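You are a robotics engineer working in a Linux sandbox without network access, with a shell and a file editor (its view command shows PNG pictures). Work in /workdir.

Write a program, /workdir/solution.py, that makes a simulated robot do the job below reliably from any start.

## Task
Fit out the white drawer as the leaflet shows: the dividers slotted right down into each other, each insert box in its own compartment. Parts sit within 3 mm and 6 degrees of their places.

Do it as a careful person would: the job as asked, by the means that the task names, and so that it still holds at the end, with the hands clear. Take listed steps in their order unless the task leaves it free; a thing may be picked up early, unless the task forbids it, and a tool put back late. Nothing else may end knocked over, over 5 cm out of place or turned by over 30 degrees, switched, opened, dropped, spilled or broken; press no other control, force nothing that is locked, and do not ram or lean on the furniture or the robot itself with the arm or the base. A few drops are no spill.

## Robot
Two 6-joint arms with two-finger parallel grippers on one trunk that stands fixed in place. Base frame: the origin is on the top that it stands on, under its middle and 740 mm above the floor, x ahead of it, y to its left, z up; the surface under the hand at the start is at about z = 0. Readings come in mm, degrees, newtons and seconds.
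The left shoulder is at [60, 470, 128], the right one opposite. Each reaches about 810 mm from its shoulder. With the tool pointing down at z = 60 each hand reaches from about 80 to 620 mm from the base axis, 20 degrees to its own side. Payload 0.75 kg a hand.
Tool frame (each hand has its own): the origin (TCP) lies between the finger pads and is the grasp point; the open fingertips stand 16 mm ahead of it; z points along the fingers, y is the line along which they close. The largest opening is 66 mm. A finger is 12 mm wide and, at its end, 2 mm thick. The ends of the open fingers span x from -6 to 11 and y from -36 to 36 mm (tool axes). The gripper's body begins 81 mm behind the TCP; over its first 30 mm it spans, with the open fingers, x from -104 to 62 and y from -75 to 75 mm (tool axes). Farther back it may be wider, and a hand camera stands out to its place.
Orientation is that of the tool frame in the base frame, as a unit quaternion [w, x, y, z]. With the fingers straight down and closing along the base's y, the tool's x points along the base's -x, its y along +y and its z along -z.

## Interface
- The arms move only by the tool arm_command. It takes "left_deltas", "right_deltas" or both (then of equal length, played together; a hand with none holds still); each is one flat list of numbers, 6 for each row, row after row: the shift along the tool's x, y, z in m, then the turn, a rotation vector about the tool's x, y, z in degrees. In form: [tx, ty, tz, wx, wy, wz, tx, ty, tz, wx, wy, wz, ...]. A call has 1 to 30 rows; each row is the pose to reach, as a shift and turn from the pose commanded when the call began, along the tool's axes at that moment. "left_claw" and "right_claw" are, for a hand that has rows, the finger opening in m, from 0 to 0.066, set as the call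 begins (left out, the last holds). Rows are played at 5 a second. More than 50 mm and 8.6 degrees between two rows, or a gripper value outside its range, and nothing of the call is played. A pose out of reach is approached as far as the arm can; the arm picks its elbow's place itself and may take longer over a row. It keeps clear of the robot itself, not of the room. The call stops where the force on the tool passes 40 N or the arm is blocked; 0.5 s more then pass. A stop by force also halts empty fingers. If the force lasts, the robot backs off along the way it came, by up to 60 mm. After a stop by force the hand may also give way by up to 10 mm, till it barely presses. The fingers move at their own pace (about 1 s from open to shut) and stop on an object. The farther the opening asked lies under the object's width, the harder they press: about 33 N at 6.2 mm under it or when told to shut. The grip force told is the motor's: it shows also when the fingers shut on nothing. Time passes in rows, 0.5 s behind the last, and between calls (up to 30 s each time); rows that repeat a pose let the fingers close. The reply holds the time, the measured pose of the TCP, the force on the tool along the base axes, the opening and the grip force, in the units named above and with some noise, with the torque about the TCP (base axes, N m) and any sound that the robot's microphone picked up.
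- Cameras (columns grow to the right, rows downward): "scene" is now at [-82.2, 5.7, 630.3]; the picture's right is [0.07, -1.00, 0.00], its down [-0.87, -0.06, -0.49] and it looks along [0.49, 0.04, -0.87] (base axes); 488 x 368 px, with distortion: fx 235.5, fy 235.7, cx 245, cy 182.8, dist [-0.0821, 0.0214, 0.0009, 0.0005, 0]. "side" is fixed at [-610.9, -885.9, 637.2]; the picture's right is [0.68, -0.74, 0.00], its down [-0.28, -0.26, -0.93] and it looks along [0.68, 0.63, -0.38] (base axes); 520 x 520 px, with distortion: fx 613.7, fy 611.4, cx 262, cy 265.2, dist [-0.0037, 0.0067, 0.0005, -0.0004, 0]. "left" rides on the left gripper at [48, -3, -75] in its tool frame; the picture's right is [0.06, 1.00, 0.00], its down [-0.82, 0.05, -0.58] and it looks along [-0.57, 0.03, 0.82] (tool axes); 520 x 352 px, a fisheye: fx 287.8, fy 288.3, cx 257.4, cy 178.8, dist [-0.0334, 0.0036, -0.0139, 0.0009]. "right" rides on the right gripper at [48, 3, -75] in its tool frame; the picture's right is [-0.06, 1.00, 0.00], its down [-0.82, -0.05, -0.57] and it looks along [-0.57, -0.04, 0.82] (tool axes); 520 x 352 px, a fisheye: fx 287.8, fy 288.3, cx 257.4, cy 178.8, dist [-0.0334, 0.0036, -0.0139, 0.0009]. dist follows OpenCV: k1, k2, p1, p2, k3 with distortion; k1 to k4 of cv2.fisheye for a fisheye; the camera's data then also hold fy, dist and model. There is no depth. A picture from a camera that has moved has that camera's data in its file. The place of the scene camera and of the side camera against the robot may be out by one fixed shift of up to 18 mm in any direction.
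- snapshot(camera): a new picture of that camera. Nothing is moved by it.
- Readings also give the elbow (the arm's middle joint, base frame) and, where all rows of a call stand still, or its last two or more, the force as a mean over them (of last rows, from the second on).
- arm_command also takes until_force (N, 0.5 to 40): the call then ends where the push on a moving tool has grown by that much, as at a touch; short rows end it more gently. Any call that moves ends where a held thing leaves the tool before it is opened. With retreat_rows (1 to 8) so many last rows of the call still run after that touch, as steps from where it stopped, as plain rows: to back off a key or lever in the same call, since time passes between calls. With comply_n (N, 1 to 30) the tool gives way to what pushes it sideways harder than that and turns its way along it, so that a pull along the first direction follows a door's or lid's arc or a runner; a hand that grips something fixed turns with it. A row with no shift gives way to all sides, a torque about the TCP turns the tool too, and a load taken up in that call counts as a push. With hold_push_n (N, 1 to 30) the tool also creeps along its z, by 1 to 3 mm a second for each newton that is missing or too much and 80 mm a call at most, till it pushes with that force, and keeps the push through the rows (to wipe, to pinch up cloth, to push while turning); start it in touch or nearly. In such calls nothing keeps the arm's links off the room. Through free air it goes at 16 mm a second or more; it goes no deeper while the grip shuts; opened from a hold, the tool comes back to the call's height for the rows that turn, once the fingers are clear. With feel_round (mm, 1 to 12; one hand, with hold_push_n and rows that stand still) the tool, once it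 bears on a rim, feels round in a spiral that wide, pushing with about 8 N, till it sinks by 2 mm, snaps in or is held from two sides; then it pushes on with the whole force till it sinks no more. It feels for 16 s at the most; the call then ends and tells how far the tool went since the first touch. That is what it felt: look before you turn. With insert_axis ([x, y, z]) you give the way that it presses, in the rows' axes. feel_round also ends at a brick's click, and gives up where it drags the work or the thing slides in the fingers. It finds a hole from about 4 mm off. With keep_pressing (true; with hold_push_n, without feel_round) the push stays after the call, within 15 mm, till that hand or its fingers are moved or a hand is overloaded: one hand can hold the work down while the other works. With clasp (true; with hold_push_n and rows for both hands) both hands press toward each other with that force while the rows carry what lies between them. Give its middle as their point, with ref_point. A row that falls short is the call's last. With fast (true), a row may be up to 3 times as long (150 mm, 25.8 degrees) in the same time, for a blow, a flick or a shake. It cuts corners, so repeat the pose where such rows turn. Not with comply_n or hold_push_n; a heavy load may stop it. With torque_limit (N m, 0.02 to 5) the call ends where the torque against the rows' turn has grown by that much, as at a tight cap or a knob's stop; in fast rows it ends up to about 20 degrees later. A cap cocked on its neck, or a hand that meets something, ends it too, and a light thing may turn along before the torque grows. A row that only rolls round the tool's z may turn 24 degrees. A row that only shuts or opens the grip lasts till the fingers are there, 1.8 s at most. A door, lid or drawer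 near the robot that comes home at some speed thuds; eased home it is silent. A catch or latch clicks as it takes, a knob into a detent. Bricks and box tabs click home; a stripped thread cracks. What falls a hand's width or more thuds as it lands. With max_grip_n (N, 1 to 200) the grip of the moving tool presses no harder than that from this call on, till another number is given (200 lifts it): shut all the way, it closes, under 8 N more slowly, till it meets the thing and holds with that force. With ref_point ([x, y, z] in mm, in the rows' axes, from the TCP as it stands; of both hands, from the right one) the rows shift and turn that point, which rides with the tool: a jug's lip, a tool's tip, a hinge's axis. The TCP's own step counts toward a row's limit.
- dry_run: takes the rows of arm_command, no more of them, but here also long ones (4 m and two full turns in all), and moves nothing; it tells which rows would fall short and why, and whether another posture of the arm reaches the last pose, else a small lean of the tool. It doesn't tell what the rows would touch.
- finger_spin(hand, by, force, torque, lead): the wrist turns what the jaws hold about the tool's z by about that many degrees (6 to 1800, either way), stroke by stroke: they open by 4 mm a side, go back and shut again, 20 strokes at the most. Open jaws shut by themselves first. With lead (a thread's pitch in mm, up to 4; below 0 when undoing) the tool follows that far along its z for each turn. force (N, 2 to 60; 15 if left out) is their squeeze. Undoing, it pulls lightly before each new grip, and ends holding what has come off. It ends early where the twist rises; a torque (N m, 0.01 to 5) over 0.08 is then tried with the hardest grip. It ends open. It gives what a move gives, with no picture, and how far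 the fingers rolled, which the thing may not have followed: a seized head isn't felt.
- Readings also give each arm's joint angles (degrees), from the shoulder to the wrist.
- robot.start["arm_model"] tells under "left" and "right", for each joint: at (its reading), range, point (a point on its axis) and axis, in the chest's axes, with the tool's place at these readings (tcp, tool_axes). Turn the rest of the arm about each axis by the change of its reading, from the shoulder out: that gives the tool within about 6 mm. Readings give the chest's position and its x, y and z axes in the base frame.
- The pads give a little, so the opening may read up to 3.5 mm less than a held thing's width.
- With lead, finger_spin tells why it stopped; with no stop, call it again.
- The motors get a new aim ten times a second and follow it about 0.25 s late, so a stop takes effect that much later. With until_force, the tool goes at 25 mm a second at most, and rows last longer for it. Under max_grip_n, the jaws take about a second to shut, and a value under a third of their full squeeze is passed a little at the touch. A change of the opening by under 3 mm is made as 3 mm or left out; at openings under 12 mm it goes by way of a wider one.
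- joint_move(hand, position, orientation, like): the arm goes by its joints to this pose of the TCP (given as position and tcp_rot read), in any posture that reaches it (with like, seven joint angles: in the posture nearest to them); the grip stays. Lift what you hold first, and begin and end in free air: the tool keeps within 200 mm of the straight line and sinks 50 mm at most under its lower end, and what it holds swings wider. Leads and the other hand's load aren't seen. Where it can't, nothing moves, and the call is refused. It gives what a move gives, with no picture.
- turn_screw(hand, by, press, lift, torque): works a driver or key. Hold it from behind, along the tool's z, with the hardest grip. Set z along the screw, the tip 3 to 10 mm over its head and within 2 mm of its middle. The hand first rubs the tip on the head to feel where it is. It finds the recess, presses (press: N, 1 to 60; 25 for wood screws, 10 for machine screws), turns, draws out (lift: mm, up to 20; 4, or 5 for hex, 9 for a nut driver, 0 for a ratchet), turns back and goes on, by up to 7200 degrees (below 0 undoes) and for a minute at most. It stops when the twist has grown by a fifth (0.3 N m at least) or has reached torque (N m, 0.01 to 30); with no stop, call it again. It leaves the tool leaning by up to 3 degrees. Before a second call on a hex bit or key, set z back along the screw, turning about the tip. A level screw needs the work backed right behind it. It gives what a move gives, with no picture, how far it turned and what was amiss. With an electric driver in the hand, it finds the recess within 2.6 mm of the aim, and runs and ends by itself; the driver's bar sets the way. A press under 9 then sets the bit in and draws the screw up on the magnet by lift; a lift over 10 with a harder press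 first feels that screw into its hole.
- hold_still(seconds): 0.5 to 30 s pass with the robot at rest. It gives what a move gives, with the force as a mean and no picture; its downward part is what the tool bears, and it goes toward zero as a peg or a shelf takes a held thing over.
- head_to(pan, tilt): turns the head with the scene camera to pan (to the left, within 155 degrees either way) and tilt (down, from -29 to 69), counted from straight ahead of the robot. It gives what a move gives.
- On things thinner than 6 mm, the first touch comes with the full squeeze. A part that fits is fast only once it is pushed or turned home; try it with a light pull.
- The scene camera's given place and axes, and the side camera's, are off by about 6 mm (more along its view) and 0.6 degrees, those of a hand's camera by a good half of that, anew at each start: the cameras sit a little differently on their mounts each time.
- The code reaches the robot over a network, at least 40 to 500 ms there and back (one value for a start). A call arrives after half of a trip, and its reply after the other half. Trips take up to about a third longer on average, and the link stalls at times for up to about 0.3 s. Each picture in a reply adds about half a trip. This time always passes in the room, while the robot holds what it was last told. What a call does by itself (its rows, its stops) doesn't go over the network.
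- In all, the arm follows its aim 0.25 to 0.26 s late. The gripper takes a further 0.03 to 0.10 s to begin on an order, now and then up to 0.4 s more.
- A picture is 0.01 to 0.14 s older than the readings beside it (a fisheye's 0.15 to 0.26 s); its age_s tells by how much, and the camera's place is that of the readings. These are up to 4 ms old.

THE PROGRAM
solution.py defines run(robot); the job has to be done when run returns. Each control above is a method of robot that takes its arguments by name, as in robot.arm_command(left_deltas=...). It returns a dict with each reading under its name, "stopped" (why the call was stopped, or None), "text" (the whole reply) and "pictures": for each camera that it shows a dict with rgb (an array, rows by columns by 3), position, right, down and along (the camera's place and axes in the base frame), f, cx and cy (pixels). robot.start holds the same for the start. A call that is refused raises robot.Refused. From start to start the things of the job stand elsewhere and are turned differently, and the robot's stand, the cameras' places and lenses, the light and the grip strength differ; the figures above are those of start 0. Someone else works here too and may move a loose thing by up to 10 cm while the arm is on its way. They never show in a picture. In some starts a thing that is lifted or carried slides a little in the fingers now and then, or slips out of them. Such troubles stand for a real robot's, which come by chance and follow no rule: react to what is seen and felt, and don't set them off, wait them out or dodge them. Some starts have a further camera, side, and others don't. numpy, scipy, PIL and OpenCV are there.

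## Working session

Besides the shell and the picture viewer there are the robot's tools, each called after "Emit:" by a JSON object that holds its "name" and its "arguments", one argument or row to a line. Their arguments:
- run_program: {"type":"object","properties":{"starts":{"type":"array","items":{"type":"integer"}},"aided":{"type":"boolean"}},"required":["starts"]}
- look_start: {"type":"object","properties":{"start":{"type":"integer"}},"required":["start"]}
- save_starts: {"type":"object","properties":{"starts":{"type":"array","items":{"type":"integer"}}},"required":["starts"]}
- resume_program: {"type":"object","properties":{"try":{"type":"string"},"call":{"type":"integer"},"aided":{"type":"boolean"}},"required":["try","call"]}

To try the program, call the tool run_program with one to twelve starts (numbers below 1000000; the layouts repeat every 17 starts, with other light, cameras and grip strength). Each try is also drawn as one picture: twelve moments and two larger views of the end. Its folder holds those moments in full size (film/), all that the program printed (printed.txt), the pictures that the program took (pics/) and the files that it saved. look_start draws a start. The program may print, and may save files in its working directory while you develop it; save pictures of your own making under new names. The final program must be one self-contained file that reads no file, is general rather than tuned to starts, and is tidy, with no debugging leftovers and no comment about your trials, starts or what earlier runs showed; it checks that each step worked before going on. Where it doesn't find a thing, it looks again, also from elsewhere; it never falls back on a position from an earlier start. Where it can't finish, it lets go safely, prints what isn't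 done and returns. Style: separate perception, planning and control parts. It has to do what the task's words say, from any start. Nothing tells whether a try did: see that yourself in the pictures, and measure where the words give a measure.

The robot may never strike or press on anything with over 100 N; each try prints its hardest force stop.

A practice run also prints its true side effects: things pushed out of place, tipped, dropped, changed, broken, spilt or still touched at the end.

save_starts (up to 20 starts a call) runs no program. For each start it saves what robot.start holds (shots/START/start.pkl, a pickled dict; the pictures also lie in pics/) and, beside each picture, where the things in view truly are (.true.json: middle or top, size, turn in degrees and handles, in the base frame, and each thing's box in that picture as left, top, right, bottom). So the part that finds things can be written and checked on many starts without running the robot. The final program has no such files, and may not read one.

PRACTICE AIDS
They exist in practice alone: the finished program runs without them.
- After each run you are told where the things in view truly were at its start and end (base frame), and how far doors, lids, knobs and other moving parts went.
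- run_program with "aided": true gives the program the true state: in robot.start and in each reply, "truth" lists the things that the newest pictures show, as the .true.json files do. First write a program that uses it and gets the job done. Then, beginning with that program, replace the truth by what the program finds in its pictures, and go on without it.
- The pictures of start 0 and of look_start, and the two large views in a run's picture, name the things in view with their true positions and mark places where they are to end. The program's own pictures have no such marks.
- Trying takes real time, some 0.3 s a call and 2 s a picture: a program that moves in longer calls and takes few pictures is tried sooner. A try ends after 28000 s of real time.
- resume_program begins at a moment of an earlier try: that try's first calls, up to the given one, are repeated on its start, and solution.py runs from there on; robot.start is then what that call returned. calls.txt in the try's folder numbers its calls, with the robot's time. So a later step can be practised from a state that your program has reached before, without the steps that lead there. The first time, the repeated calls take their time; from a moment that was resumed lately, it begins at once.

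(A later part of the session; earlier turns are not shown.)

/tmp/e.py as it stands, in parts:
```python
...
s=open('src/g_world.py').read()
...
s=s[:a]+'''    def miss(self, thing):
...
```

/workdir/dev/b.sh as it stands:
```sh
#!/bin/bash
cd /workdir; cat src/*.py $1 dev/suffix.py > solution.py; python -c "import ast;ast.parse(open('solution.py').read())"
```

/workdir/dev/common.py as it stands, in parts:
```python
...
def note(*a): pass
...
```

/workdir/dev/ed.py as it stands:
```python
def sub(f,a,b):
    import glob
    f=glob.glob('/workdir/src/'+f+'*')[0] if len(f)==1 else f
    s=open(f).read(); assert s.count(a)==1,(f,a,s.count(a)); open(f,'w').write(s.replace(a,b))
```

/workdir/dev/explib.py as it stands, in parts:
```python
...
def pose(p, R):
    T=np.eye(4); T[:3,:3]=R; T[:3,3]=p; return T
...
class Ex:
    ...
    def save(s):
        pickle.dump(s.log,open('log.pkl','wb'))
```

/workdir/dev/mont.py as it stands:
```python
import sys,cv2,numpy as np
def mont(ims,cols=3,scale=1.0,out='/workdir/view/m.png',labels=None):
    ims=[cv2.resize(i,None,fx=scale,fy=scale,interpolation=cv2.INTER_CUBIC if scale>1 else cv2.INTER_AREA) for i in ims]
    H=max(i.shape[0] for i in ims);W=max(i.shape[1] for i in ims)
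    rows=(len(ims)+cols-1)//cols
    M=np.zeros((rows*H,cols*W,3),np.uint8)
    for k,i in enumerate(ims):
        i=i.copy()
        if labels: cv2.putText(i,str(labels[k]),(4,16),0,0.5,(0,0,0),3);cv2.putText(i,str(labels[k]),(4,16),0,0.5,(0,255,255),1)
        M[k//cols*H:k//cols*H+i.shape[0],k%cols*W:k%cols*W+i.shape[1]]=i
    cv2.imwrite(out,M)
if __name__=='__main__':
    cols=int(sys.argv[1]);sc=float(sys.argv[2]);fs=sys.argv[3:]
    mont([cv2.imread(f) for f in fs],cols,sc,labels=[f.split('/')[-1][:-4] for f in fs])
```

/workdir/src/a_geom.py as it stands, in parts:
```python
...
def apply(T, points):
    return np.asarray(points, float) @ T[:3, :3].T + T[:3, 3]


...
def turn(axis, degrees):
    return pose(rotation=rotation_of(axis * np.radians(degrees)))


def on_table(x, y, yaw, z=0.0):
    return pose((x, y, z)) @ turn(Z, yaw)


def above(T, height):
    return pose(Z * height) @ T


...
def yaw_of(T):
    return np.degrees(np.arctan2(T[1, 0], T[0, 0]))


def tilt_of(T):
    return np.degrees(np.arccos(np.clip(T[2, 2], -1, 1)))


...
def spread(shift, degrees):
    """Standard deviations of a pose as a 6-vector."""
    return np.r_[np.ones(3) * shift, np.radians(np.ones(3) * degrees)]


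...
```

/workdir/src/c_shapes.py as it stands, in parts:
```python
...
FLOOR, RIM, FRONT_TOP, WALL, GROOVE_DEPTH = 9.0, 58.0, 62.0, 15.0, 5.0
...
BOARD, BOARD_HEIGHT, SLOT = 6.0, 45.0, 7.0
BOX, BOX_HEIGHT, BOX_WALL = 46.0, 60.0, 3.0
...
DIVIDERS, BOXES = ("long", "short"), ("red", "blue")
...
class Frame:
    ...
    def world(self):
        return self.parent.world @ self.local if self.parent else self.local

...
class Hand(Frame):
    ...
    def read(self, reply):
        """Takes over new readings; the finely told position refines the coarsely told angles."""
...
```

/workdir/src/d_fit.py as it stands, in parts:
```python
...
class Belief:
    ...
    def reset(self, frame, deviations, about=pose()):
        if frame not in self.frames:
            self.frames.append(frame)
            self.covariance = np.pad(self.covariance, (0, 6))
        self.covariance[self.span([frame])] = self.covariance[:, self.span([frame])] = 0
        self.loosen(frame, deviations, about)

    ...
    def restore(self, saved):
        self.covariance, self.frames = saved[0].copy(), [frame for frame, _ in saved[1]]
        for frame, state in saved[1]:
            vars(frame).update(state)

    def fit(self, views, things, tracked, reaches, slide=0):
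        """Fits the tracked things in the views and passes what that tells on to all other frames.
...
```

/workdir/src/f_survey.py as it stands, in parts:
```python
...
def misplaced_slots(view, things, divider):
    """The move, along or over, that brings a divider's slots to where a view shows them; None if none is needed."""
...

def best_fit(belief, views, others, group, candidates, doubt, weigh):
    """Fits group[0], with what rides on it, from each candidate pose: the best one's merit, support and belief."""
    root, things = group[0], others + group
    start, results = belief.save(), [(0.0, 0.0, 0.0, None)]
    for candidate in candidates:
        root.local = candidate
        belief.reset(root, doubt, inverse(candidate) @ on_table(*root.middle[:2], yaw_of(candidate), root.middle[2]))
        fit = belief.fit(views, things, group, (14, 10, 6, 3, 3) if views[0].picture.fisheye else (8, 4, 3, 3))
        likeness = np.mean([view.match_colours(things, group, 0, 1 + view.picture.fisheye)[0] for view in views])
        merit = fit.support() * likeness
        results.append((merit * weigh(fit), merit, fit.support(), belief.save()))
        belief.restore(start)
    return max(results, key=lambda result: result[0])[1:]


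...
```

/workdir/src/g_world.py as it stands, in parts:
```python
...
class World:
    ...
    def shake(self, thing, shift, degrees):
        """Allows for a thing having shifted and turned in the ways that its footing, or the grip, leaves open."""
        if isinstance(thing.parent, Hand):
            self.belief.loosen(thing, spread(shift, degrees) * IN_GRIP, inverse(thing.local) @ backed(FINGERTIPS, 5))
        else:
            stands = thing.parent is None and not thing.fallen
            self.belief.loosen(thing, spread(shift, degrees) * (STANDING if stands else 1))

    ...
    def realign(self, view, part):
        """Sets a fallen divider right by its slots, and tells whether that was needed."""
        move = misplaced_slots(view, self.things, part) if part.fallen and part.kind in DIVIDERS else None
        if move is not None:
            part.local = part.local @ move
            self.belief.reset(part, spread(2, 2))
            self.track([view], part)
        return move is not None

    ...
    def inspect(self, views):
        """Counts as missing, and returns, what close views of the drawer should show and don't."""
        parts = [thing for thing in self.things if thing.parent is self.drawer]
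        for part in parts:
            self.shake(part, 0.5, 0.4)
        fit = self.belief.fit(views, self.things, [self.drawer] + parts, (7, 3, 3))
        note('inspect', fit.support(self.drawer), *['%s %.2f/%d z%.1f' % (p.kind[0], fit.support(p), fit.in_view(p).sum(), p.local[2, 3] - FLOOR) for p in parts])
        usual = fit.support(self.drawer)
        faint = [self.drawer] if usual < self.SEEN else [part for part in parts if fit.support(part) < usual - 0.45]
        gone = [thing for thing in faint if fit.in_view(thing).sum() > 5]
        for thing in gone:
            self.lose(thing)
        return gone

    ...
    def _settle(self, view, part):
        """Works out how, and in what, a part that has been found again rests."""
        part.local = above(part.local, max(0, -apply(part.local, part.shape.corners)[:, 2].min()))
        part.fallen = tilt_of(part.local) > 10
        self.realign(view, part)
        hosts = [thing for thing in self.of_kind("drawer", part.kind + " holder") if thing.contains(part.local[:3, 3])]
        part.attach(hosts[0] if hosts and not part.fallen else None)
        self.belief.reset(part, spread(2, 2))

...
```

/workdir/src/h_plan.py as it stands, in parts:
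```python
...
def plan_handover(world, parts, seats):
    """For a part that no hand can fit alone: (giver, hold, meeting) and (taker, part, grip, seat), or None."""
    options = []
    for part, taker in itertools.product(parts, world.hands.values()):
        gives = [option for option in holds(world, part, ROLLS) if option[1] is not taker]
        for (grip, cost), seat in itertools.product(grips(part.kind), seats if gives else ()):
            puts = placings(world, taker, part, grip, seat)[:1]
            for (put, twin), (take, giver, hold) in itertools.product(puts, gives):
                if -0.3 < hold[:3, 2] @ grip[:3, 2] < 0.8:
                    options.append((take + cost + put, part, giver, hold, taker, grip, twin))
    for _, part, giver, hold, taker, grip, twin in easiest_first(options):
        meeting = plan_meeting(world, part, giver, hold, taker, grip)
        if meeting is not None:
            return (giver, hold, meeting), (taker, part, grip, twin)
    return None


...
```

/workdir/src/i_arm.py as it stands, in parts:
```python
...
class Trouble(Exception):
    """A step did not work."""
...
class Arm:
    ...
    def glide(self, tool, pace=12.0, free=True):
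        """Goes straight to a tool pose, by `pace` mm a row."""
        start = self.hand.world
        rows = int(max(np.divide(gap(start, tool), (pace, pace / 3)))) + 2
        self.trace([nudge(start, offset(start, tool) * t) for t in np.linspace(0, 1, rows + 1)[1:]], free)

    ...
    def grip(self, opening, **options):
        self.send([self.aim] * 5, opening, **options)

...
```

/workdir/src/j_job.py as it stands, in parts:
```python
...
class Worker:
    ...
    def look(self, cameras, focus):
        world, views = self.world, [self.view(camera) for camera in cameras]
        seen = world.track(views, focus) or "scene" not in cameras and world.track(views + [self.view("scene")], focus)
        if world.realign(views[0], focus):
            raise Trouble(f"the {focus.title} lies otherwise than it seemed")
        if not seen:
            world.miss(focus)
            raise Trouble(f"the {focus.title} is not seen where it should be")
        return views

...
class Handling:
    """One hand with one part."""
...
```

```bash
cd /workdir && cat dev/x_drop.py; echo -----; cat dev/x_drop2.py; echo -----; cat dev/suffix.py; echo ----; cat dev/sum.py; echo ----; cat dev/score.py; echo ---; cat dev/s024.py | head -30; ls runs | tail -30; ls runs/025_start251 | head -20; ls runs/025_start251/pics | wc -l
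```

```text
_take=Handling.take; _X={'n':0,'done':[]}
def _tk(self):
    src=self.part.parent; _take(self)
    rng=_X.setdefault('rng',np.random.default_rng(int(abs(self.worker.robot.start['left_position'][0])*10)+_SEED))
    if isinstance(src,Hand) or self.part in _X['done']: return
    _X['done'].append(self.part)
    if _X['n']>=_MAXN: raise RuntimeError('enough')
    if rng.random()>_P[self.part.kind]: return
    _X['n']+=1; f=rng.choice(_F)*rng.uniform(.7,1.1)
    if f:
        self.worker.park(self.worker.other(self.arm))
        self.arm.glide(pose((self.world.drawer.middle-self.part.middle)*(f,f,0))@self.hand.world)
    note('! DROP',f); self.arm.grip(self.hand.opening+6); raise Trouble('test drop')
Handling.take=_tk
_SEED=5; _MAXN=2; _P=dict(long=.6,short=.5,red=.8,blue=1); _F=[0,.03,.08,.15,.3,.6,1]
-----


_take=Handling.take; _X={'done':[],'deny':0}
def _tk(self):
    src=self.part.parent; y=self.part.local[1,3]; _take(self); k=self.part.kind
    rng=_X.setdefault('rng',np.random.default_rng(int(abs(self.worker.robot.start['left_position'][0])*10)))
    if isinstance(src,Hand) or k in _X['done'] or k=='blue': return
    if k in DIVIDERS:
        if src is None or abs(y)<10: return
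        step=src.world[:3,1]*np.sign(y)*rng.uniform(8,26)
        self.arm.glide(pose(step)@self.hand.world)
    else:
        self.arm.glide(self.hand.world@turn(Y,-35)); _X['deny']=rng.random()<.6
    _X['done'].append(k)
    note('! DROP'); self.arm.grip(self.hand.opening+6); raise Trouble('test drop')
Handling.take=_tk
_ph=plan_handover
def plan_handover(*a):
    if _X['deny']: _X['deny']=0; return None
    return _ph(*a)
-----


# ---------------------------------------------------------------- dev logging
import pickle as _pk, time as _tm, traceback as _tb, os as _os
np.set_printoptions(suppress=True,precision=1,linewidth=220)
_D6=np.array([1,1,1,57.3,57.3,57.3]); _LOG=[]; _REC=[]; _N={'call':0,'t':0,'truth':None,'look':0}
def note(*a):
    _LOG.append('[%d %.0fs] '%(_N['call'],_N['t'])+' '.join(('%.2f'%x if isinstance(x,(float,np.floating)) else str(x)) for x in a))
def _draw(view,fit,sc=1.2):
    im=np.clip(view.picture.rgb[...,::-1],0,255).astype(np.uint8)
    im=cv2.resize(im,None,fx=sc,fy=sc,interpolation=cv2.INTER_CUBIC)
    cs,_=cv2.findContours(view.hidden,cv2.RETR_LIST,cv2.CHAIN_APPROX_SIMPLE)
    cv2.drawContours(im,[((c+.5)*sc).astype(np.int32) for c in cs],-1,(255,128,0),1)
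    o=0
    for p in fit.probes:
        if p.view is view:
            for u,m,c in zip(view.project(p.points) if 0 else p.pixels,fit.matched[o:],p.contrast): cv2.circle(im,tuple((((u+.5)*sc-.5)*16).astype(int)),11,((0,200,0) if m else (0,0,255)) if c else ((200,200,0) if m else (200,0,200)),-1,cv2.LINE_AA,4)
        o+=len(p.pixels)
    return im
def _state(w):
    fr=list(w.hands.values())+list(w.cameras.values())+w.things
    ix=lambda f:None if f is None else fr.index(f)
    return dict(frames=[dict(local=f.local.copy(),parent=ix(f.parent),kind=f.kind,**({k:getattr(f,k) for k in('motors','error','opening','name')} if isinstance(f,Hand) else {})) for f in fr],cams=list(w.cameras),bf=[ix(f) if f in fr else None for f in w.belief.frames],cov=w.belief.covariance.copy()),fr
_track=World.track; _FITS=[]
def note_fit(fit,focus,blur): _FITS.append((fit,fit.support(focus),fit.support(),blur))
def _tr(self,views,focus,*a,**k):
    st,fr=_state(self); e0={h:x.world.copy() for h,x in self.hands.items()}; l0=focus.local.copy(); _FITS.clear()
    ok=_track(self,views,focus,*a,**k)
    f=max(_FITS,key=lambda r:r[1]+r[2])[0]
    names=[[n for n,c in self.cameras.items() if c is v.camera][0] for v in views]
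    _REC.append(dict(state=st,after=_state(self)[0]['frames'],focus=fr.index(focus),pics=[(n,getattr(v.picture,'number',0)) for n,v in zip(names,views)],truth=_N['truth']))
    note('LOOK' if ok and len(_FITS)==1 else 'HARDLY' if ok else 'NOTSEEN',len(_REC)-1,focus.kind,*['sup %.2f all %.2f blur %.1f;'%r[1:] for r in _FITS],*[n[0]+str(offset(e0[n],self.hands[n].world)*_D6) for n in names if n in HANDS],'f',offset(l0,focus.local)*_D6)
    for n,v in zip(names,views): cv2.imwrite('o%03d_%s.jpg'%(len(_REC)-1,n),_draw(v,f),[1,85])
    return ok
World.track=_tr
_srch=World.search
def _sr(self,views,thing,fallen=False):
    st,fr=_state(self); ok=_srch(self,views,thing,fallen)
    if fallen:
        names=[[n for n,c in self.cameras.items() if c is v.camera][0] for v in views]
        _REC.append(dict(state=st,after=st['frames'],focus=None,search=thing.kind,masks=[np.packbits(v.hidden>0) for v in views],pics=[(n,getattr(v.picture,'number',0)) for n,v in zip(names,views)],truth=_N['truth'],found=thing.world if ok else None))
        note('SEARCH',len(_REC)-1,ok)
    return ok
World.search=_sr
_hr=Hand.read
def _hread(self,reply): _hr(self,reply); self.force=np.array(reply.get(self.name+"_mean force",reply[self.name+"_ft_force"]))
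Hand.read=_hread
_pinit=Picture.__init__
def _pi(self,d): _pinit(self,d); self.number=d.get('number',0)
Picture.__init__=_pi
class _Spy:
    def __init__(s,r): s.r=r; s.start=r.start; s.Refused=r.Refused; s.calls=[]
    def __getattr__(s,n):
        def f(**k):
            if _tm.time()-_N.setdefault('t0',_tm.time())>_N.get('limit',1800): raise RuntimeError('dev time limit')
            r=getattr(s.r,n)(**k); _N['call']+=1; _N['t']=r.get('time_s',_N['t'])
            for p in r.get('pictures',{}).values(): p['number']=_N['call']
            if r.get('truth'): _N['truth']=r['truth']
            s.calls.append((n,k,{a:({c:{x:y for x,y in p.items() if x!='rgb'} for c,p in b.items()} if a=='pictures' else b) for a,b in r.items()}))
            if r.get('stopped') or 'sound' in r: note('STOP/SOUND',r.get('stopped'),r.get('sound'))
            return r
        return f
_run=run
def run(robot):
    spy=_Spy(robot); t0=_tm.time()
    try: _run(spy)
    except Exception:
        note(_tb.format_exc()); print(_tb.format_exc()[-600:])
    note('END real',_tm.time()-t0)
    open('log.txt','w').write('\n'.join(_LOG)+'\n')
    _pk.dump(dict(rec=_REC,calls=spy.calls,start={k:v for k,v in robot.start.items() if k!='pictures'}),open('rec.pkl','wb'))
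----
import sys,re,glob
for d in sys.argv[1:]:
    print('##',d); cur=''
    for l in open(d+'/log.txt'):
        m=re.match(r'\[(\d+) (\d+)s\] *(.*)',l)
        if not m: continue
        c,t,x=m.groups(); nums=lambda x:[float(v) for v in re.findall(r'-?\d+\.?\d*',x)]
        if x.startswith('=== '):
            if cur: print(cur)
            w=x.split(); n=nums(x); cur='[%s %ss] %s %s'%(c,t,w[2],w[3][0].upper())+(' s%d l%d:'%(max(abs(n[0]),abs(n[1])),n[3]) if w[1]=='FIT' else ' '+w[1])
        elif x.startswith('approach'): cur+='a'
        elif x.startswith('inch'): cur+='.'
        elif x.startswith('lined'): cur+='|'
        elif x.startswith('at '):
            n=nums(x)
            if n[0]<51.5: cur+=' %d'%round(n[0]) + ('/%d'%round(n[1]) if n[1]-n[0]>1.5 else '')
        elif x.startswith('wiggle'): cur+=' w'
        elif x.startswith('RELEASED'): cur+=' => '+' '.join('%.1f'%v for v in nums(x)[2:])
        elif x.startswith(('HARDLY','NOTSEEN')): cur+=' <%s%s %s>'%(x[0],x.split()[1],' '.join(a[1:]+'/'+b[1:] for a,b in re.findall(r'sup (\S+) all (\S+)',x)))
        elif x.startswith(('STOP','TROUBLE','!')): cur+=' {'+c+' '+x[:150]+'}'
        elif x.startswith('END'): cur+=' END %ss real %s'%(t,x.split()[-1])
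    print(cur)
----
import sys,pickle,numpy as np,re
SEATS={'long':[(0,-27),(0,27)],'short':[(-54,0),(0,0),(54,0)],'red':[(-81,-54),(81,54)],'blue':[(27,-54),(-27,0)]}
def score(t):
    (dc,dy),=[(c,y) for n,c,y in t if 'drawer' in n]; a=np.radians(dy); Rm=np.array([[np.cos(a),-np.sin(a)],[np.sin(a),np.cos(a)]]); out=[];worst=0;wa=0
    for n,c,y in t:
        k=n.split()[0]
        if k in SEATS and 'holder' not in n:
            p=Rm.T@(np.array(c[:2])-dc[:2])-(0,8); e=min((p-s for s in np.array(SEATS[k])),key=np.linalg.norm); z=c[2]-(31.5 if 'divider' in n else 39)
            ang=(y-dy+45)%90-45; d=np.linalg.norm([*e,z]); worst=max(worst,d); wa=max(wa,abs(ang)); out.append('%s%.1f'%(k[0],d)+('(%.1f,%.1f,%.1f)'%(*e,z) if d>2 else ''))
    return '%s n=%d worst %.1f mm %.1f deg: '%('OK  ' if len(out)==9 and worst<3 and wa<6 else 'FAIL',len(out),worst,wa)+' '.join(out)
if __name__=='__main__':
  for d in sys.argv[1:]:
    R=pickle.load(open(d+'/rec.pkl','rb')); t=[r['truth'] for n,k,r in R['calls'] if r.get('truth') and k.get('camera')=='scene'][-1]
    print(d[5:],score([(x['name'],x['centre'],x['yaw']) for x in t])[:200])
---
import sys,re; sys.path.insert(0,'dev')
from score import score
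T={
1000:"white drawer middle [260.0, -48.0, 31.0], turned -88.0 degrees; long divider middle [296.0, -46.0, 32.0], turned -88.0 degrees; long divider middle [242.0, -48.0, 32.0], turned -88.0 degrees; short divider middle [271.0, -101.0, 32.0], turned -178.0 degrees; short divider middle [269.0, -46.0, 32.0], turned -178.0 degrees; short divider middle [267.0, 7.0, 32.0], turned -177.0 degrees; red insert box middle [211.0, 31.0, 39.0], turned 93.0 degrees; red insert box middle [325.0, -127.0, 39.0], turned 179.0 degrees; blue insert box middle [215.0, -77.0, 39.0], turned 92.0 degrees; blue insert box middle [267.0, -21.0, 39.0], turned 2.0 degrees",
1001:"white drawer middle [330.0, -37.0, 31.0], turned 88.0 degrees; long divider middle [349.0, -38.0, 32.0], turned -92.0 degrees; long divider middle [295.0, -36.0, 32.0], turned -92.0 degrees; short divider middle [324.0, 17.0, 32.0], turned 178.0 degrees; short divider middle [322.0, -37.0, 32.0], turned 178.0 degrees; short divider middle [320.0, -90.0, 32.0], turned 178.0 degrees; red insert box middle [271.0, 45.0, 39.0], turned -93.0 degrees; red insert box middle [373.0, -119.0, 39.0], turned -93.0 degrees; blue insert box middle [321.0, -64.0, 39.0], turned 178.0 degrees; blue insert box middle [376.0, -12.0, 39.0], turned -2.0 degrees",
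1002:"white drawer middle [257.0, 4.0, 31.0], turned 4.0 degrees; long divider middle [255.0, 39.0, 32.0], turned 3.0 degrees; long divider middle [259.0, -15.0, 32.0], turned 4.0 degrees; short divider middle [311.0, 15.0, 32.0], turned -86.0 degrees; short divider middle [257.0, 12.0, 32.0], turned -86.0 degrees; short divider middle [203.0, 9.0, 32.0], turned -86.0 degrees; red insert box middle [334.0, 69.0, 39.0], turned 94.0 degrees; red insert box middle [180.0, -47.0, 39.0], turned 97.0 degrees; blue insert box middle [288.0, -42.0, 39.0], turned -176.0 degrees; blue insert box middle [230.0, 9.0, 39.0], turned 93.0 degrees",
1003:"white drawer middle [233.0, 20.0, 31.0], turned -96.0 degrees; long divider middle [214.0, 22.0, 32.0], turned -96.0 degrees; long divider middle [267.0, 17.0, 32.0], turned -96.0 degrees; short divider middle [246.0, 74.0, 32.0], turned 175.0 degrees; short divider middle [235.0, -34.0, 32.0], turned 175.0 degrees; short divider middle [240.0, 19.0, 32.0], turned 174.0 degrees; red insert box middle [196.0, 104.0, 39.0], turned 176.0 degrees; red insert box middle [287.0, -68.0, 39.0], turned -96.0 degrees; blue insert box middle [185.0, -4.0, 39.0], turned 85.0 degrees; blue insert box middle [244.0, 44.0, 39.0], turned -96.0 degrees",
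1004:"white drawer middle [291.0, -99.0, 31.0], turned -95.0 degrees; long divider middle [272.0, -96.0, 32.0], turned -96.0 degrees; long divider middle [325.0, -101.0, 32.0], turned -95.0 degrees; short divider middle [294.0, -153.0, 32.0], turned 175.0 degrees; short divider middle [299.0, -99.0, 32.0], turned 175.0 degrees; short divider middle [304.0, -45.0, 32.0], turned 174.0 degrees; red insert box middle [254.0, -13.0, 39.0], turned 174.0 degrees; red insert box middle [345.0, -185.0, 39.0], turned 84.0 degrees; blue insert box middle [243.0, -122.0, 39.0], turned 85.0 degrees; blue insert box middle [302.0, -73.0, 39.0], turned 174.0 degrees",
1005:"white drawer middle [276.0, 54.0, 31.0], turned -106.0 degrees; long divider middle [310.0, 44.0, 32.0], turned -106.0 degrees; long divider middle [258.0, 59.0, 32.0], turned -106.0 degrees; short divider middle [299.0, 103.0, 32.0], turned 165.0 degrees; short divider middle [270.0, 0.0, 32.0], turned 165.0 degrees; short divider middle [284.0, 52.0, 32.0], turned -16.0 degrees; red insert box middle [253.0, 144.0, 39.0], turned 166.0 degrees; red insert box middle [314.0, -40.0, 39.0], turned 74.0 degrees; blue insert box middle [226.0, 40.0, 39.0], turned 164.0 degrees; blue insert box middle [292.0, 78.0, 39.0], turned 165.0 degrees",
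1006:"white drawer middle [289.0, 36.0, 31.0], turned -99.0 degrees; long divider middle [270.0, 38.0, 32.0], turned -99.0 degrees; long divider middle [324.0, 29.0, 32.0], turned -99.0 degrees; short divider middle [305.0, 87.0, 32.0], turned 171.0 degrees; short divider middle [297.0, 34.0, 32.0], turned 171.0 degrees; short divider middle [289.0, -19.0, 32.0], turned 171.0 degrees; red insert box middle [257.0, 120.0, 39.0], turned -8.0 degrees; red insert box middle [337.0, -53.0, 39.0], turned -9.0 degrees; blue insert box middle [240.0, 17.0, 39.0], turned -98.0 degrees; blue insert box middle [301.0, 59.0, 39.0], turned 171.0 degrees",
1007:"white drawer middle [300.0, 85.0, 31.0], turned -94.0 degrees; long divider middle [282.0, 86.0, 32.0], turned -94.0 degrees; long divider middle [336.0, 83.0, 32.0], turned -94.0 degrees; short divider middle [305.0, 31.0, 32.0], turned 176.0 degrees; short divider middle [312.0, 138.0, 32.0], turned 176.0 degrees; short divider middle [309.0, 84.0, 32.0], turned -4.0 degrees; red insert box middle [261.0, 168.0, 39.0], turned 86.0 degrees; red insert box middle [356.0, 0.0, 39.0], turned 85.0 degrees; blue insert box middle [253.0, 63.0, 39.0], turned 176.0 degrees; blue insert box middle [309.0, 111.0, 39.0], turned 178.0 degrees",
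1008:"white drawer middle [289.0, 15.0, 31.0], turned -88.0 degrees; long divider middle [324.0, 17.0, 32.0], turned -88.0 degrees; long divider middle [270.0, 15.0, 32.0], turned -88.0 degrees; short divider middle [299.0, -38.0, 32.0], turned -178.0 degrees; short divider middle [295.0, 70.0, 32.0], turned -178.0 degrees; short divider middle [297.0, 16.0, 32.0], turned -178.0 degrees; red insert box middle [241.0, 94.0, 39.0], turned 92.0 degrees; red insert box middle [354.0, -63.0, 39.0], turned -88.0 degrees; blue insert box middle [243.0, -13.0, 39.0], turned -87.0 degrees; blue insert box middle [296.0, 42.0, 39.0], turned 92.0 degrees",
1009:"white drawer middle [253.0, -17.0, 31.0], turned -5.0 degrees; long divider middle [256.0, 18.0, 32.0], turned -5.0 degrees; long divider middle [251.0, -35.0, 32.0], turned -5.0 degrees; short divider middle [307.0, -14.0, 32.0], turned -95.0 degrees; short divider middle [253.0, -8.0, 32.0], turned -95.0 degrees; short divider middle [200.0, -3.0, 32.0], turned -95.0 degrees; red insert box middle [339.0, 37.0, 39.0], turned -97.0 degrees; red insert box middle [170.0, -53.0, 39.0], turned 175.0 degrees; blue insert box middle [275.0, -64.0, 39.0], turned -8.0 degrees; blue insert box middle [227.0, -7.0, 39.0], turned -5.0 degrees",
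1010:"white drawer middle [280.0, -2.0, 31.0], turned -91.0 degrees; long divider middle [315.0, -2.0, 32.0], turned -91.0 degrees; long divider middle [261.0, -1.0, 32.0], turned -91.0 degrees; short divider middle [287.0, -55.0, 32.0], turned 180.0 degrees; short divider middle [289.0, 53.0, 32.0], turned 179.0 degrees; short divider middle [288.0, -1.0, 32.0], turned 179.0 degrees; red insert box middle [234.0, 79.0, 39.0], turned 180.0 degrees; red insert box middle [340.0, -85.0, 39.0], turned -2.0 degrees; blue insert box middle [234.0, -27.0, 39.0], turned -1.0 degrees; blue insert box middle [289.0, 25.0, 39.0], turned 89.0 degrees",
1011:"white drawer middle [278.0, 3.0, 31.0], turned -174.0 degrees; long divider middle [281.0, -32.0, 32.0], turned 6.0 degrees; long divider middle [276.0, 22.0, 32.0], turned 6.0 degrees; short divider middle [332.0, 1.0, 32.0], turned -84.0 degrees; short divider middle [224.0, -11.0, 32.0], turned -84.0 degrees; short divider middle [279.0, -5.0, 32.0], turned -84.0 degrees; red insert box middle [352.0, 56.0, 39.0], turned -174.0 degrees; red insert box middle [205.0, -66.0, 39.0], turned -83.0 degrees; blue insert box middle [306.0, -3.0, 39.0], turned -84.0 degrees; blue insert box middle [246.0, 46.0, 39.0], turned -174.0 degrees",
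}
for k,s in T.items():
    t=[(n.strip(),[float(v) for v in c.split(',')],float(y)) for n,c,y in re.findall(r'([a-z ]+) middle \[([^\]]+)\], turned (\S+) degrees',s)]
    import numpy as np
    t=[(n,np.array(c),y) for n,c,y in t]
    print(k,score(t))
023_start242
023_start243
023_start245
023_start246
023_start247
023_start249
024_start1000
024_start1001
024_start1002
024_start1003
024_start1004
024_start1005
024_start1006
024_start1007
024_start1008
024_start1009
024_start1010
024_start1011
025_start250
025_start251
025_start252
025_start253
025_start254
025_start255
025_start256
025_start257
025_start258
025_start259
025_start260
025_start261
calls.txt
film.png
log.txt
o000_right.jpg
o001_left.jpg
o002_left.jpg
o003_left.jpg
o004_left.jpg
o005_left.jpg
o007_right.jpg
o008_left.jpg
o009_left.jpg
o010_left.jpg
o011_left.jpg
o012_left.jpg
o013_left.jpg
o014_left.jpg
o015_right.jpg
o016_left.jpg
o016_right.jpg
0ls: cannot access 'runs/025_start251/pics': No such file or directory
```

```bash
cd /workdir && cat dev/replay.py; echo ------; cat dev/measure.py; echo -----; cat dev/common.py | head -40; nproc
```

```text
exec(open('/workdir/dev/common.py').read())
class Run:
    def __init__(s,d): s.d=d; s.R=pickle.load(open(d+'/rec.pkl','rb')); s.rec=s.R['rec']
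    def picture(s,name,number):
        data=dict(s.R['calls'][number-1][2]['pictures'][name])
        k=[i for i,c in enumerate(s.R['calls']) if c[2].get('pictures')].index(number-1)
        fs=[f for f in sorted(glob.glob(s.d+'/pics/*.png'),key=lambda f:int(f.split('/')[-1].split('_')[0])) if int(f.split('/')[-1].split('_')[0])>0]
        assert fs[k].endswith(name+'.png'),(fs[k],name)
        data['rgb']=cv2.imread(fs[k])[...,::-1]; return Picture(data)
    def world(s,i,after=False):
        r=s.rec[i]; st=r['state']; W=World(s.R['start']); fr=[]
        FS=r['after'] if after else st['frames']
        for f in FS:
            if 'name' in f: x=W.hands[f['name']]; x.motors,x.error,x.opening,x.local=f['motors'],f['error'],f['opening'],f['local']
            else: x=Frame(f['local'],None,f['kind'])
            fr.append(x)
        for x,f in zip(fr,FS): x.parent=None if f['parent'] is None else fr[f['parent']]
        W.cameras=dict(zip(st['cams'],fr[2:])); W.things=[x for x in fr if x.kind]; W.missing=[]; W.plan={"red":[(-81,-54),(81,54)],"blue":[(27,-54),(-27,0)]}; W.drawer,W.leaflet=[(W.of_kind(k)+[None])[0] for k in('drawer','leaflet')]
        W.belief.frames=[fr[k] if k is not None else Frame(pose()) for k in st['bf']]; W.belief.covariance=st['cov'].copy()
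        return W,[W.view(n,s.picture(n,k)) for n,k in r['pics']],fr[r['focus']] if r['focus'] is not None else None
------
"""Offline: fit drawer + parts in the last close views of a run; print each part's offset from its place."""
import sys,glob,json,re,pickle,os
sys.path.insert(0,'/workdir/dev')
exec(''.join(open(f).read() for f in sorted(glob.glob('/workdir/src/*.py'))))
def note(*a): pass
note_fit=note
np.set_printoptions(suppress=True,precision=1,linewidth=200)
PLAN={'red':[(-81,-54),(81,54)],'blue':[(27,-54),(-27,0)]}
def load(f):
    d=json.load(open(f[:-4]+'.json')); d['rgb']=cv2.imread(f)[...,::-1]; return Picture(d)
def mount(name):
    s=1 if name=='left' else -1
    u,_,vt=np.linalg.svd(np.c_[(0.06*s,1,0),(-0.82,0.05*s,-0.58),(-0.57,0.035*s,0.82)]); return pose((48,-3*s,-75),u@vt)
def measure(d,centre,yaw,draw=None):
    drawer=Frame(on_table(centre[0],centre[1],yaw)@pose((0,8,0)),kind='drawer'); b=Belief(); b.reset(drawer,spread(0.01,0.01))
    seats=[('long',pose((0,y,FLOOR))) for y in LONG_AT]+[('short',on_table(x,0,90,FLOOR)) for x in SHORT_AT]+[(k,pose((x,y,FLOOR))) for k in PLAN for x,y in PLAN[k]]
    parts=[Frame(s.copy(),drawer,k) for k,s in seats]; things=[drawer]+parts
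    for p in parts: b.reset(p,spread(0.3,0.3))
    views=[]
    for n in HANDS:
        pic=load(sorted(glob.glob(d+'/pics/*_%s.png'%n))[-1]); cam=Frame(pic.given); b.reset(cam,spread(8,3)); v=View(pic,cam)
        v.hidden|=cv2.dilate(finger_mask(v,pic.given@inverse(mount(n)),66),np.ones((15,15),np.uint8)); views.append(v)
        b.fit([v],things,things,(14,10,4,3),slide=60)
        b.reset(cam,spread(2,0.5))
    for p in parts: b.reset(p,spread((3,3,0.2),(0.3,0.3,2)) if p.kind in BOXES else spread((2,2,0.5),(1,0.3,0.5)))
    fit=b.fit(views,things,things,(7,4,3,3,3))
    out=[]
    for p,(k,s) in zip(parts,seats):
        m=p.shape.extent.mean(0); out.append((k,s[:2,3],apply(p.local,m)-apply(s,m),yaw_of(inverse(s)@p.local),fit.support(p)))
    return out,fit.support()
def truth_offsets(t):
    (dc,dy),=[(c,y) for n,c,y in t if 'drawer' in n]; D=on_table(dc[0],dc[1],dy)@pose((0,8,0))
    return dc,dy,[(n.split()[0],apply(inverse(D),c)[:2]) for n,c,y in t if 'divider' in n or 'box' in n]
def report(d,t):
    dc,dy,tr=truth_offsets(t); out,sup=measure(d,dc,dy); rows=[]; s=''
    for k,seat,e,a,su in out:
        te=min((p-seat for kk,p in tr if kk==k),key=np.linalg.norm); rows.append((k,seat,e,a,te))
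        s+=' %s%.1f'%(k[0],np.linalg.norm(e))+('(%.1f,%.1f|%.1f,%.1f)'%(*e[:2],*te) if k in BOXES else '')
    print(d[5:],'sup %.2f worst %.1f ang %.1f:'%(sup,max(np.linalg.norm(r[2]) for r in rows),max(abs(r[3]) for r in rows))+s,flush=True); return rows
if __name__=='__main__':
    allrows={}
    for d in sys.argv[1:]:
        if os.path.exists(d+'/rec.pkl'):
            R=pickle.load(open(d+'/rec.pkl','rb')); t=[r['truth'] for n,k,r in R['calls'] if r.get('truth') and k.get('camera')=='scene'][-1]
            t=[(x['name'],x['centre'],x['yaw']) for x in t]
        else:
            t=[(n.strip(),np.array([float(v) for v in c.split(',')]),float(y)) for n,c,y in re.findall(r'([a-z ]+) middle \[([^\]]+)\], turned (\S+) degrees',open(d+'/end.txt').read())]
        try: allrows[d]=report(d,t)
        except Exception as e: print(d,repr(e))
    pickle.dump(allrows,open('/tmp/measure.pkl','wb'))
-----
import os
os.environ.update(OMP_NUM_THREADS="1",OPENBLAS_NUM_THREADS="1",MKL_NUM_THREADS="1")
import sys,pickle,glob,json,time
for f in sorted(glob.glob('/workdir/src/*.py')): exec(compile(open(f).read(),f,'exec'))
sys.path.insert(0,'/workdir/dev')
from mont import mont
np.set_printoptions(suppress=True,precision=2,linewidth=200)
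def reading(r,h):
    q=r[h+'_tcp_rot']
    return pose(np.array(r[h+'_position'],float), Rotation.from_quat([q[1],q[2],q[3],q[0]]).as_matrix())
def start(s): return pickle.load(open(f'/workdir/shots/{s}/start.pkl','rb'))
def truth(s):
    seen={}
    for f in glob.glob(f'/workdir/shots/{s}/pics/*.true.json'):
        for t in json.load(open(f))['things']: seen[(t['name'],tuple(t['centre']))]=t
    return list(seen.values())
def true_things(tr):
    out=[]
    for t in tr:
        n=t['name'];x,y,z=t['centre'];T=on_table(x,y,t['yaw'])
        if 'drawer' in n: out.append(Frame(T@pose((0,8,0)),kind='drawer'))
        elif 'divider' in n: out.append(Frame(T@pose((0,0,6)),kind=n.split()[0]))
        elif 'box' in n: out.append(Frame(T,kind=n.split()[0]))
        elif 'leaflet' in n: out.append(Frame(T@pose((0,-94,0))@turn(X,-30),kind='leaflet'))
        elif 'holder' in n: out.append(Frame(T,kind='short holder' if 'wide' in n else 'long holder'))
    for t in out:
        if t.kind in HOLDER_SLOTS:
            H=[o for o in out if o.kind==t.kind+' holder'][0]
            t.attach(H); t.local=pose((0,min(HOLDER_SLOTS[t.kind],key=lambda y:abs(y-t.local[1,3])),6))
    return out
def draw(view,things,fit=None,sc=1.2,crop=None):
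    im=np.clip(view.picture.rgb[...,::-1],0,255).astype(np.uint8)
    im=cv2.resize(im,None,fx=sc,fy=sc,interpolation=cv2.INTER_CUBIC)
    cs,_=cv2.findContours(view.hidden,cv2.RETR_LIST,cv2.CHAIN_APPROX_SIMPLE)
    cv2.drawContours(im,[((c+.5)*sc).astype(np.int32) for c in cs],-1,(255,128,0),1)
    def dot(u,c): cv2.circle(im,tuple((((u+.5)*sc-.5)*16).astype(int)),14,c,-1,cv2.LINE_AA,4)
    if fit is None:
        p=probe_things(view,things,things,3)
        if p:
            for u in p.pixels: dot(u,(255,0,255))
2
```

```bash
cd /workdir && python dev/sum.py runs/025_start251 | tail -22 | cut -c1-420; cat dev/mont.py
```

```text
## runs/025_start251
[24 59s] long L s27 l0:aa {33 STOP/SOUND stopped in row 5 (left hand): the held thing left the tool; the commanded pose is now the measured one None} {33 TROUBLE stopped in row 5 (left hand): the held thing left the tool; the commanded pose is now the measured one} <H5 .64/.89 .63/.89 .63/.89> {40 ! found long [233.8 259.1  28.5] 89.87 0.68}
[46 115s] long L s27 l0:aa.........| 39/41 18 -1 => -0.8 -0.8 -0.2 -0.7 -0.0 0.1
[92 179s] long L s27 l5:aa......| 41/43 20 0/2 => -0.6 -0.4 -0.2 -1.2 -0.1 0.2
[133 235s] short R s0 l0:aa....| 38 22 w 18 0 => -0.7 -0.7 -0.1 -1.3 -0.3 0.2
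[177 307s] short R s0 l0:aa...| 38 19 0 => 0.2 -1.0 -0.2 -1.8 -0.3 -0.1
[215 370s] short R s0 l0:aa.| 38 19 0 => 0.3 -0.2 -0.4 -1.2 -0.1 0.2
[251 429s] red L s0 l0:aa..| 40 19 7 => 0.6 0.4 -0.0 0.5 -0.3 -1.0 {287 ! adjust 0.46 52.00}aa 1/3 => 0.5 -0.9 -0.1 0.3 -0.3 -0.2
[303 504s] red R s0 l0:aa.| 39 18 2 => -0.2 -0.3 -0.4 0.4 -0.4 -0.7 {339 ! adjust 0.66 53.00}aa 2 => -0.4 -0.7 -0.6 0.2 -0.4 0.8
[355 582s] blue R s0 l0:aa {367 STOP/SOUND stopped in row 11 (right hand): the held thing left the tool; the commanded pose is now the measured one None} {367 TROUBLE stopped in row 11 (right hand): the held thing left the tool; the commanded pose is now the measured one} {374 ! found blue [ 448.1 -135.5   23.5] 176.97 90.48}
[379 646s] blue L s0 l10:aa <H125 .81/.95 .80/.95 .80/.95>. <H129 .79/.96 .79/.96 .80/.96>| <H130 .74/.95 .74/.95 .74/.95> 42 21 4 => 0.6 -0.1 -0.1 0.7 0.5 -0.1 {413 ! adjust 1.01 49.00}aaa 2 1 => -0.7 -0.0 -0.3 0.4 0.7 0.3
[435 719s] blue R HANDOVER <H140 .70/.88 .80/.91 .78/.91> <H141 .75/.88 .76/.88 .73/.87>a <H142 .69/.79 .66/.77 .66/.77>a <H143 .79/.93 .80/.92 .81/.93> <H144 .65/.91 .80/.96 .90/.98>
[450 758s] blue L s0 l20: <N145 .37/.89 .57/.90 .60/.91> <H146 .56/.94 .58/.93 .60/.94> <H147 .60/.92 .83/.94>a <H148 .77/.94 .80/.95 .77/.94>a <H149 .81/.95 .79/.95 .79/.95>a <H150 .75/.94 .72/.92 .74/.93> <H151 .77/.93 .77/.93 .76/.93> <H154 .81/.95 .80/.95 .82/.96>... <H155 .78/.96 .78/.95 .79/.95>... <H156 .78/.97 .80/.97 .80/.97>| <H157 .63/.95 .66/.95 .65/.95> 45 <H158 .68/.96 .72/.96 .72/.96> 38 <H159 .77/.94 
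[597 1017s] blue L REST {602 TROUBLE an earlier step has come undone} {609 ! found blue [144.1  47.5  35.9] -171.13 106.39}
[616 1080s] red R s0 l0:aa.| 40 19 1 => 0.2 0.0 -0.6 0.3 0.1 0.0 {650 ! adjust 0.30 53.00}aa 2 => -0.5 0.2 -0.8 0.5 -0.2 0.9 {666 ! refit}
[666 1144s] red R s0 l0:aa.| 41 20 1 => 0.6 0.1 -1.0 0.3 0.1 -0.5 {701 ! adjust 0.70 53.00}aa 2 => -0.8 0.1 -0.7 0.6 -0.1 0.5
[717 1210s] blue L HANDOVER <H225 .64/.89 .73/.88 .79/.92> <H226 .48/.84 .55/.85 .71/.90>a <N227 .43/.79 .40/.79 .53/.83> <N228 .42/.88 .41/.88 .54/.90> {724 TROUBLE the blue insert box is not seen where it should be} {735 ! found blue [143.7  47.5  36.2] 99.44 106.13} <H232 .98/.81 .98/.81 .98/.81>
[742 1275s] blue L HANDOVER <H233 .19/.84 .60/.90 .60/.90> <N234 .46/.85 .53/.86 .54/.86> <H235 .60/.91 .55/.92 .39/.86>a <N236 .53/.84 .53/.86 .55/.86> <H237 .64/.91 .57/.91 .57/.91>a <N238 .48/.79 .51/.80 .51/.80> <N239 .54/.89 .45/.88 .44/.87> {753 TROUBLE the blue insert box is not seen where it should be} <N254 .00/.00 .00/.00 .00/.00> <N255 .00/.00 .00/.00 .00/.00> <N256 .00/.00 .00/.00 .00/.00> {787 TROUBLE a 
[801 1455s] blue R s0 l0: <H266 .57/.87 .61/.88 .61/.87> <H267 .66/.85 .65/.85 .66/.86>a <H268 .74/.85 .66/.82 .66/.82>a {810 STOP/SOUND stopped in row 7 (right hand): the held thing left the tool; the commanded pose is now the measured one None} {810 TROUBLE stopped in row 7 (right hand): the held thing left the tool; the commanded pose is now the measured one} {819 ! found blue [143.4  47.   36. ] 99.45 106.56} <H2
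[826 1524s] blue L HANDOVER <N273 .17/.73 .59/.87 .60/.87> <H274 .18/.84 .67/.92 .67/.92> <N275 .51/.77 .53/.78 .53/.78> <N276 .51/.89 .53/.89 .53/.89> {833 TROUBLE the blue insert box is not seen where it should be} {841 ! found blue [144.   47.4  32.6] 2.09 4.89}
[848 1583s] blue R s0 l0: <H281 .54/.89 .65/.92 .64/.91> <H282 .66/.88 .66/.88 .66/.88>a <H283 .64/.83 .66/.84 .66/.84>a <H284 .72/.89 .72/.89 .73/.90> <N285 .51/.91 .53/.91 .55/.92> <N286 .47/.92 .49/.92 .50/.92> {862 TROUBLE the blue insert box is not seen where it should be}
[865 1623s] blue R REST END 1659s real 1667.59
import sys,cv2,numpy as np
def mont(ims,cols=3,scale=1.0,out='/workdir/view/m.png',labels=None):
    ims=[cv2.resize(i,None,fx=scale,fy=scale,interpolation=cv2.INTER_CUBIC if scale>1 else cv2.INTER_AREA) for i in ims]
    H=max(i.shape[0] for i in ims);W=max(i.shape[1] for i in ims)
    rows=(len(ims)+cols-1)//cols
    M=np.zeros((rows*H,cols*W,3),np.uint8)
    for k,i in enumerate(ims):
        i=i.copy()
        if labels: cv2.putText(i,str(labels[k]),(4,16),0,0.5,(0,0,0),3);cv2.putText(i,str(labels[k]),(4,16),0,0.5,(0,255,255),1)
        M[k//cols*H:k//cols*H+i.shape[0],k%cols*W:k%cols*W+i.shape[1]]=i
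    cv2.imwrite(out,M)
if __name__=='__main__':
    cols=int(sys.argv[1]);sc=float(sys.argv[2]);fs=sys.argv[3:]
    mont([cv2.imread(f) for f in fs],cols,sc,labels=[f.split('/')[-1][:-4] for f in fs])
```

```bash
cd /workdir && cd runs/025_start251 && python ../../dev/mont.py 3 0.8 o140_*.jpg o141_*.jpg o142_*.jpg o144_*.jpg o147_*.jpg o149_*.jpg; ls o14[0-9]* o15[0-5]*
```

```text
o140_right.jpg
o141_right.jpg
o142_right.jpg
o143_right.jpg
o144_right.jpg
o145_left.jpg
o146_left.jpg
o146_scene.jpg
o147_left.jpg
o148_left.jpg
o149_left.jpg
o150_left.jpg
o151_left.jpg
o152_left.jpg
o153_right.jpg
o154_left.jpg
o154_right.jpg
o155_left.jpg
o155_right.jpg
```

View /workdir/view/m.png

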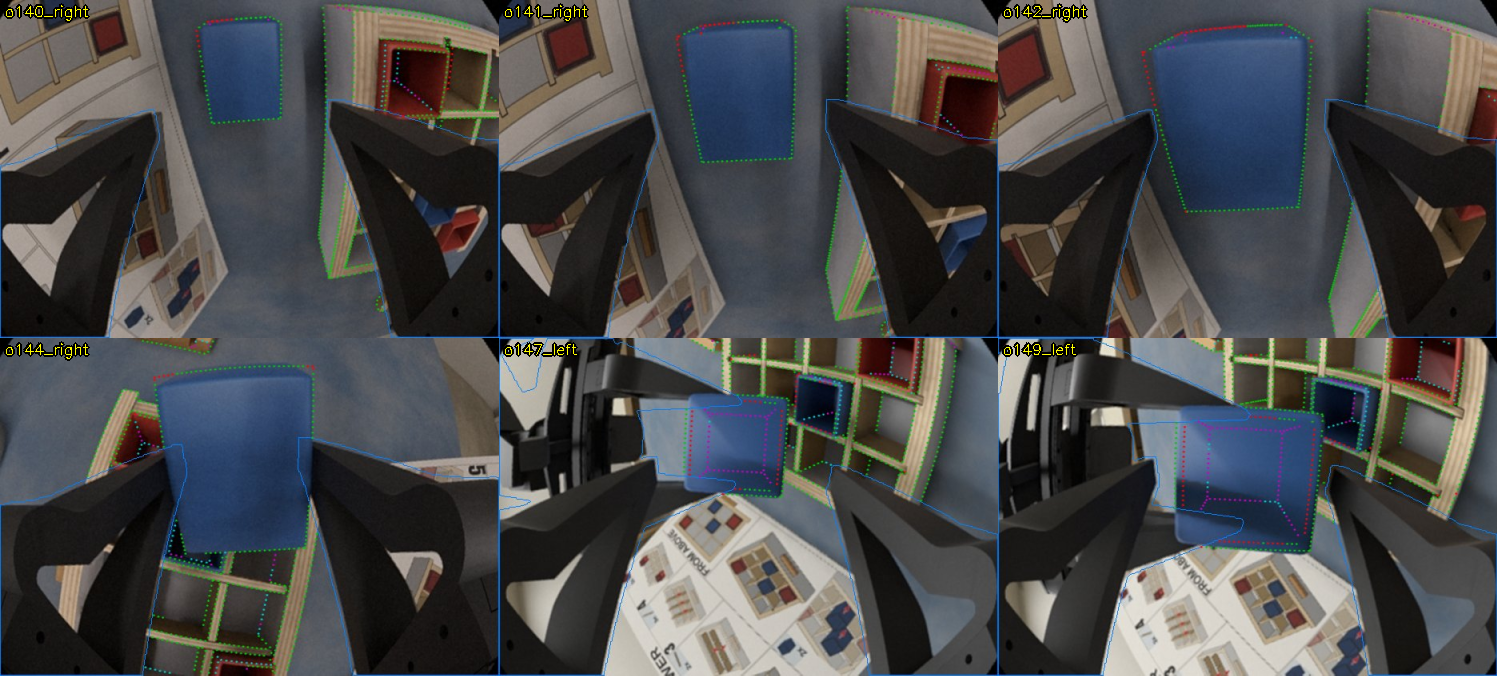

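```bash
cd /workdir && rm -rf old/src_025 && cp -r src old/src_025 && python - <<'E'
exec(open('dev/ed.py').read())
sub('f','''def best_fit(belief,''','''def misplaced_opening(belief, view, things, box):
    """The move that turns a box end over end, if a view shows its edges clearly better so; else None."""
    start, over, evidence = belief.save(), above(turn(X, 180), BOX_HEIGHT), []
    for move in (pose(), over):
        box.local = box.local @ move
        belief.reset(box, spread(2, 2), pose(Z * BOX_HEIGHT / 2))
        evidence.append(belief.fit([view], things, [box], (10, 6, 3, 3)).evidence())
        belief.restore(start)
    note('  ends', *evidence)
    return over if evidence[1] > max(evidence[0], 0) + 8 else None


def best_fit(belief,''')
sub('g','''        """Sets a fallen divider right by its slots, and tells whether that was needed."""
        move = misplaced_slots(view, self.things, part) if part.fallen and part.kind in DIVIDERS else None
''','''        """Sets a divider right by its slots, or a box by its open end, and tells whether that was needed."""
        move = (misplaced_opening(self.belief, view, self.things, part) if part.kind in BOXES
                else misplaced_slots(view, self.things, part))
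''')
sub('g','''        part.fallen = tilt_of(part.local) > 10
        self.realign(view, part)
''','''        part.fallen = True
        if part.kind in BOXES or tilt_of(part.local) > 10:
            self.realign(view, part)
        part.fallen = tilt_of(part.local) > 10
''')
sub('j','if world.realign(views[0], focus):','if focus.fallen and world.realign(views[0], focus):')
sub('h','if -0.3 < hold','if -0.6 < hold')
sub('g','''        for part in parts:
            self.shake(part, 0.5, 0.4)
''','''        for part in parts:
            if part.local[2, 3] < FLOOR + 1.5:       # it stands on the floor, so it is level
                part.local = on_table(*apply(part.local, Z * BOARD_HEIGHT)[:2], yaw_of(part.local), FLOOR)
                self.belief.reset(part, spread(0.3, 0.3), pose(Z * BOARD_HEIGHT))
            self.shake(part, 0.5, 0.4)
''')
E
cat > dev/x_drop3.py <<'E'


_wl=work_left
def work_left(world): return [s for s in _wl(world) if s[0] in BOXES]
_take=Handling.take; _X={'done':[]}
def _tk(self):
    src=self.part.parent; _take(self)
    rng=_X.setdefault('rng',np.random.default_rng(int(abs(self.worker.robot.start['left_position'][0])*10)))
    if isinstance(src,Hand) or self.part in _X['done']: return
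    _X['done'].append(self.part)
    self.arm.glide(self.hand.world@turn(Z,rng.uniform(-45,45))@turn(Y,-rng.uniform(33,42)))
    note('! DROP'); self.arm.grip(self.hand.opening+6); raise Trouble('test drop')
Handling.take=_tk
E
dev/b.sh dev/x_drop3.py
```

```text
(no output)
```

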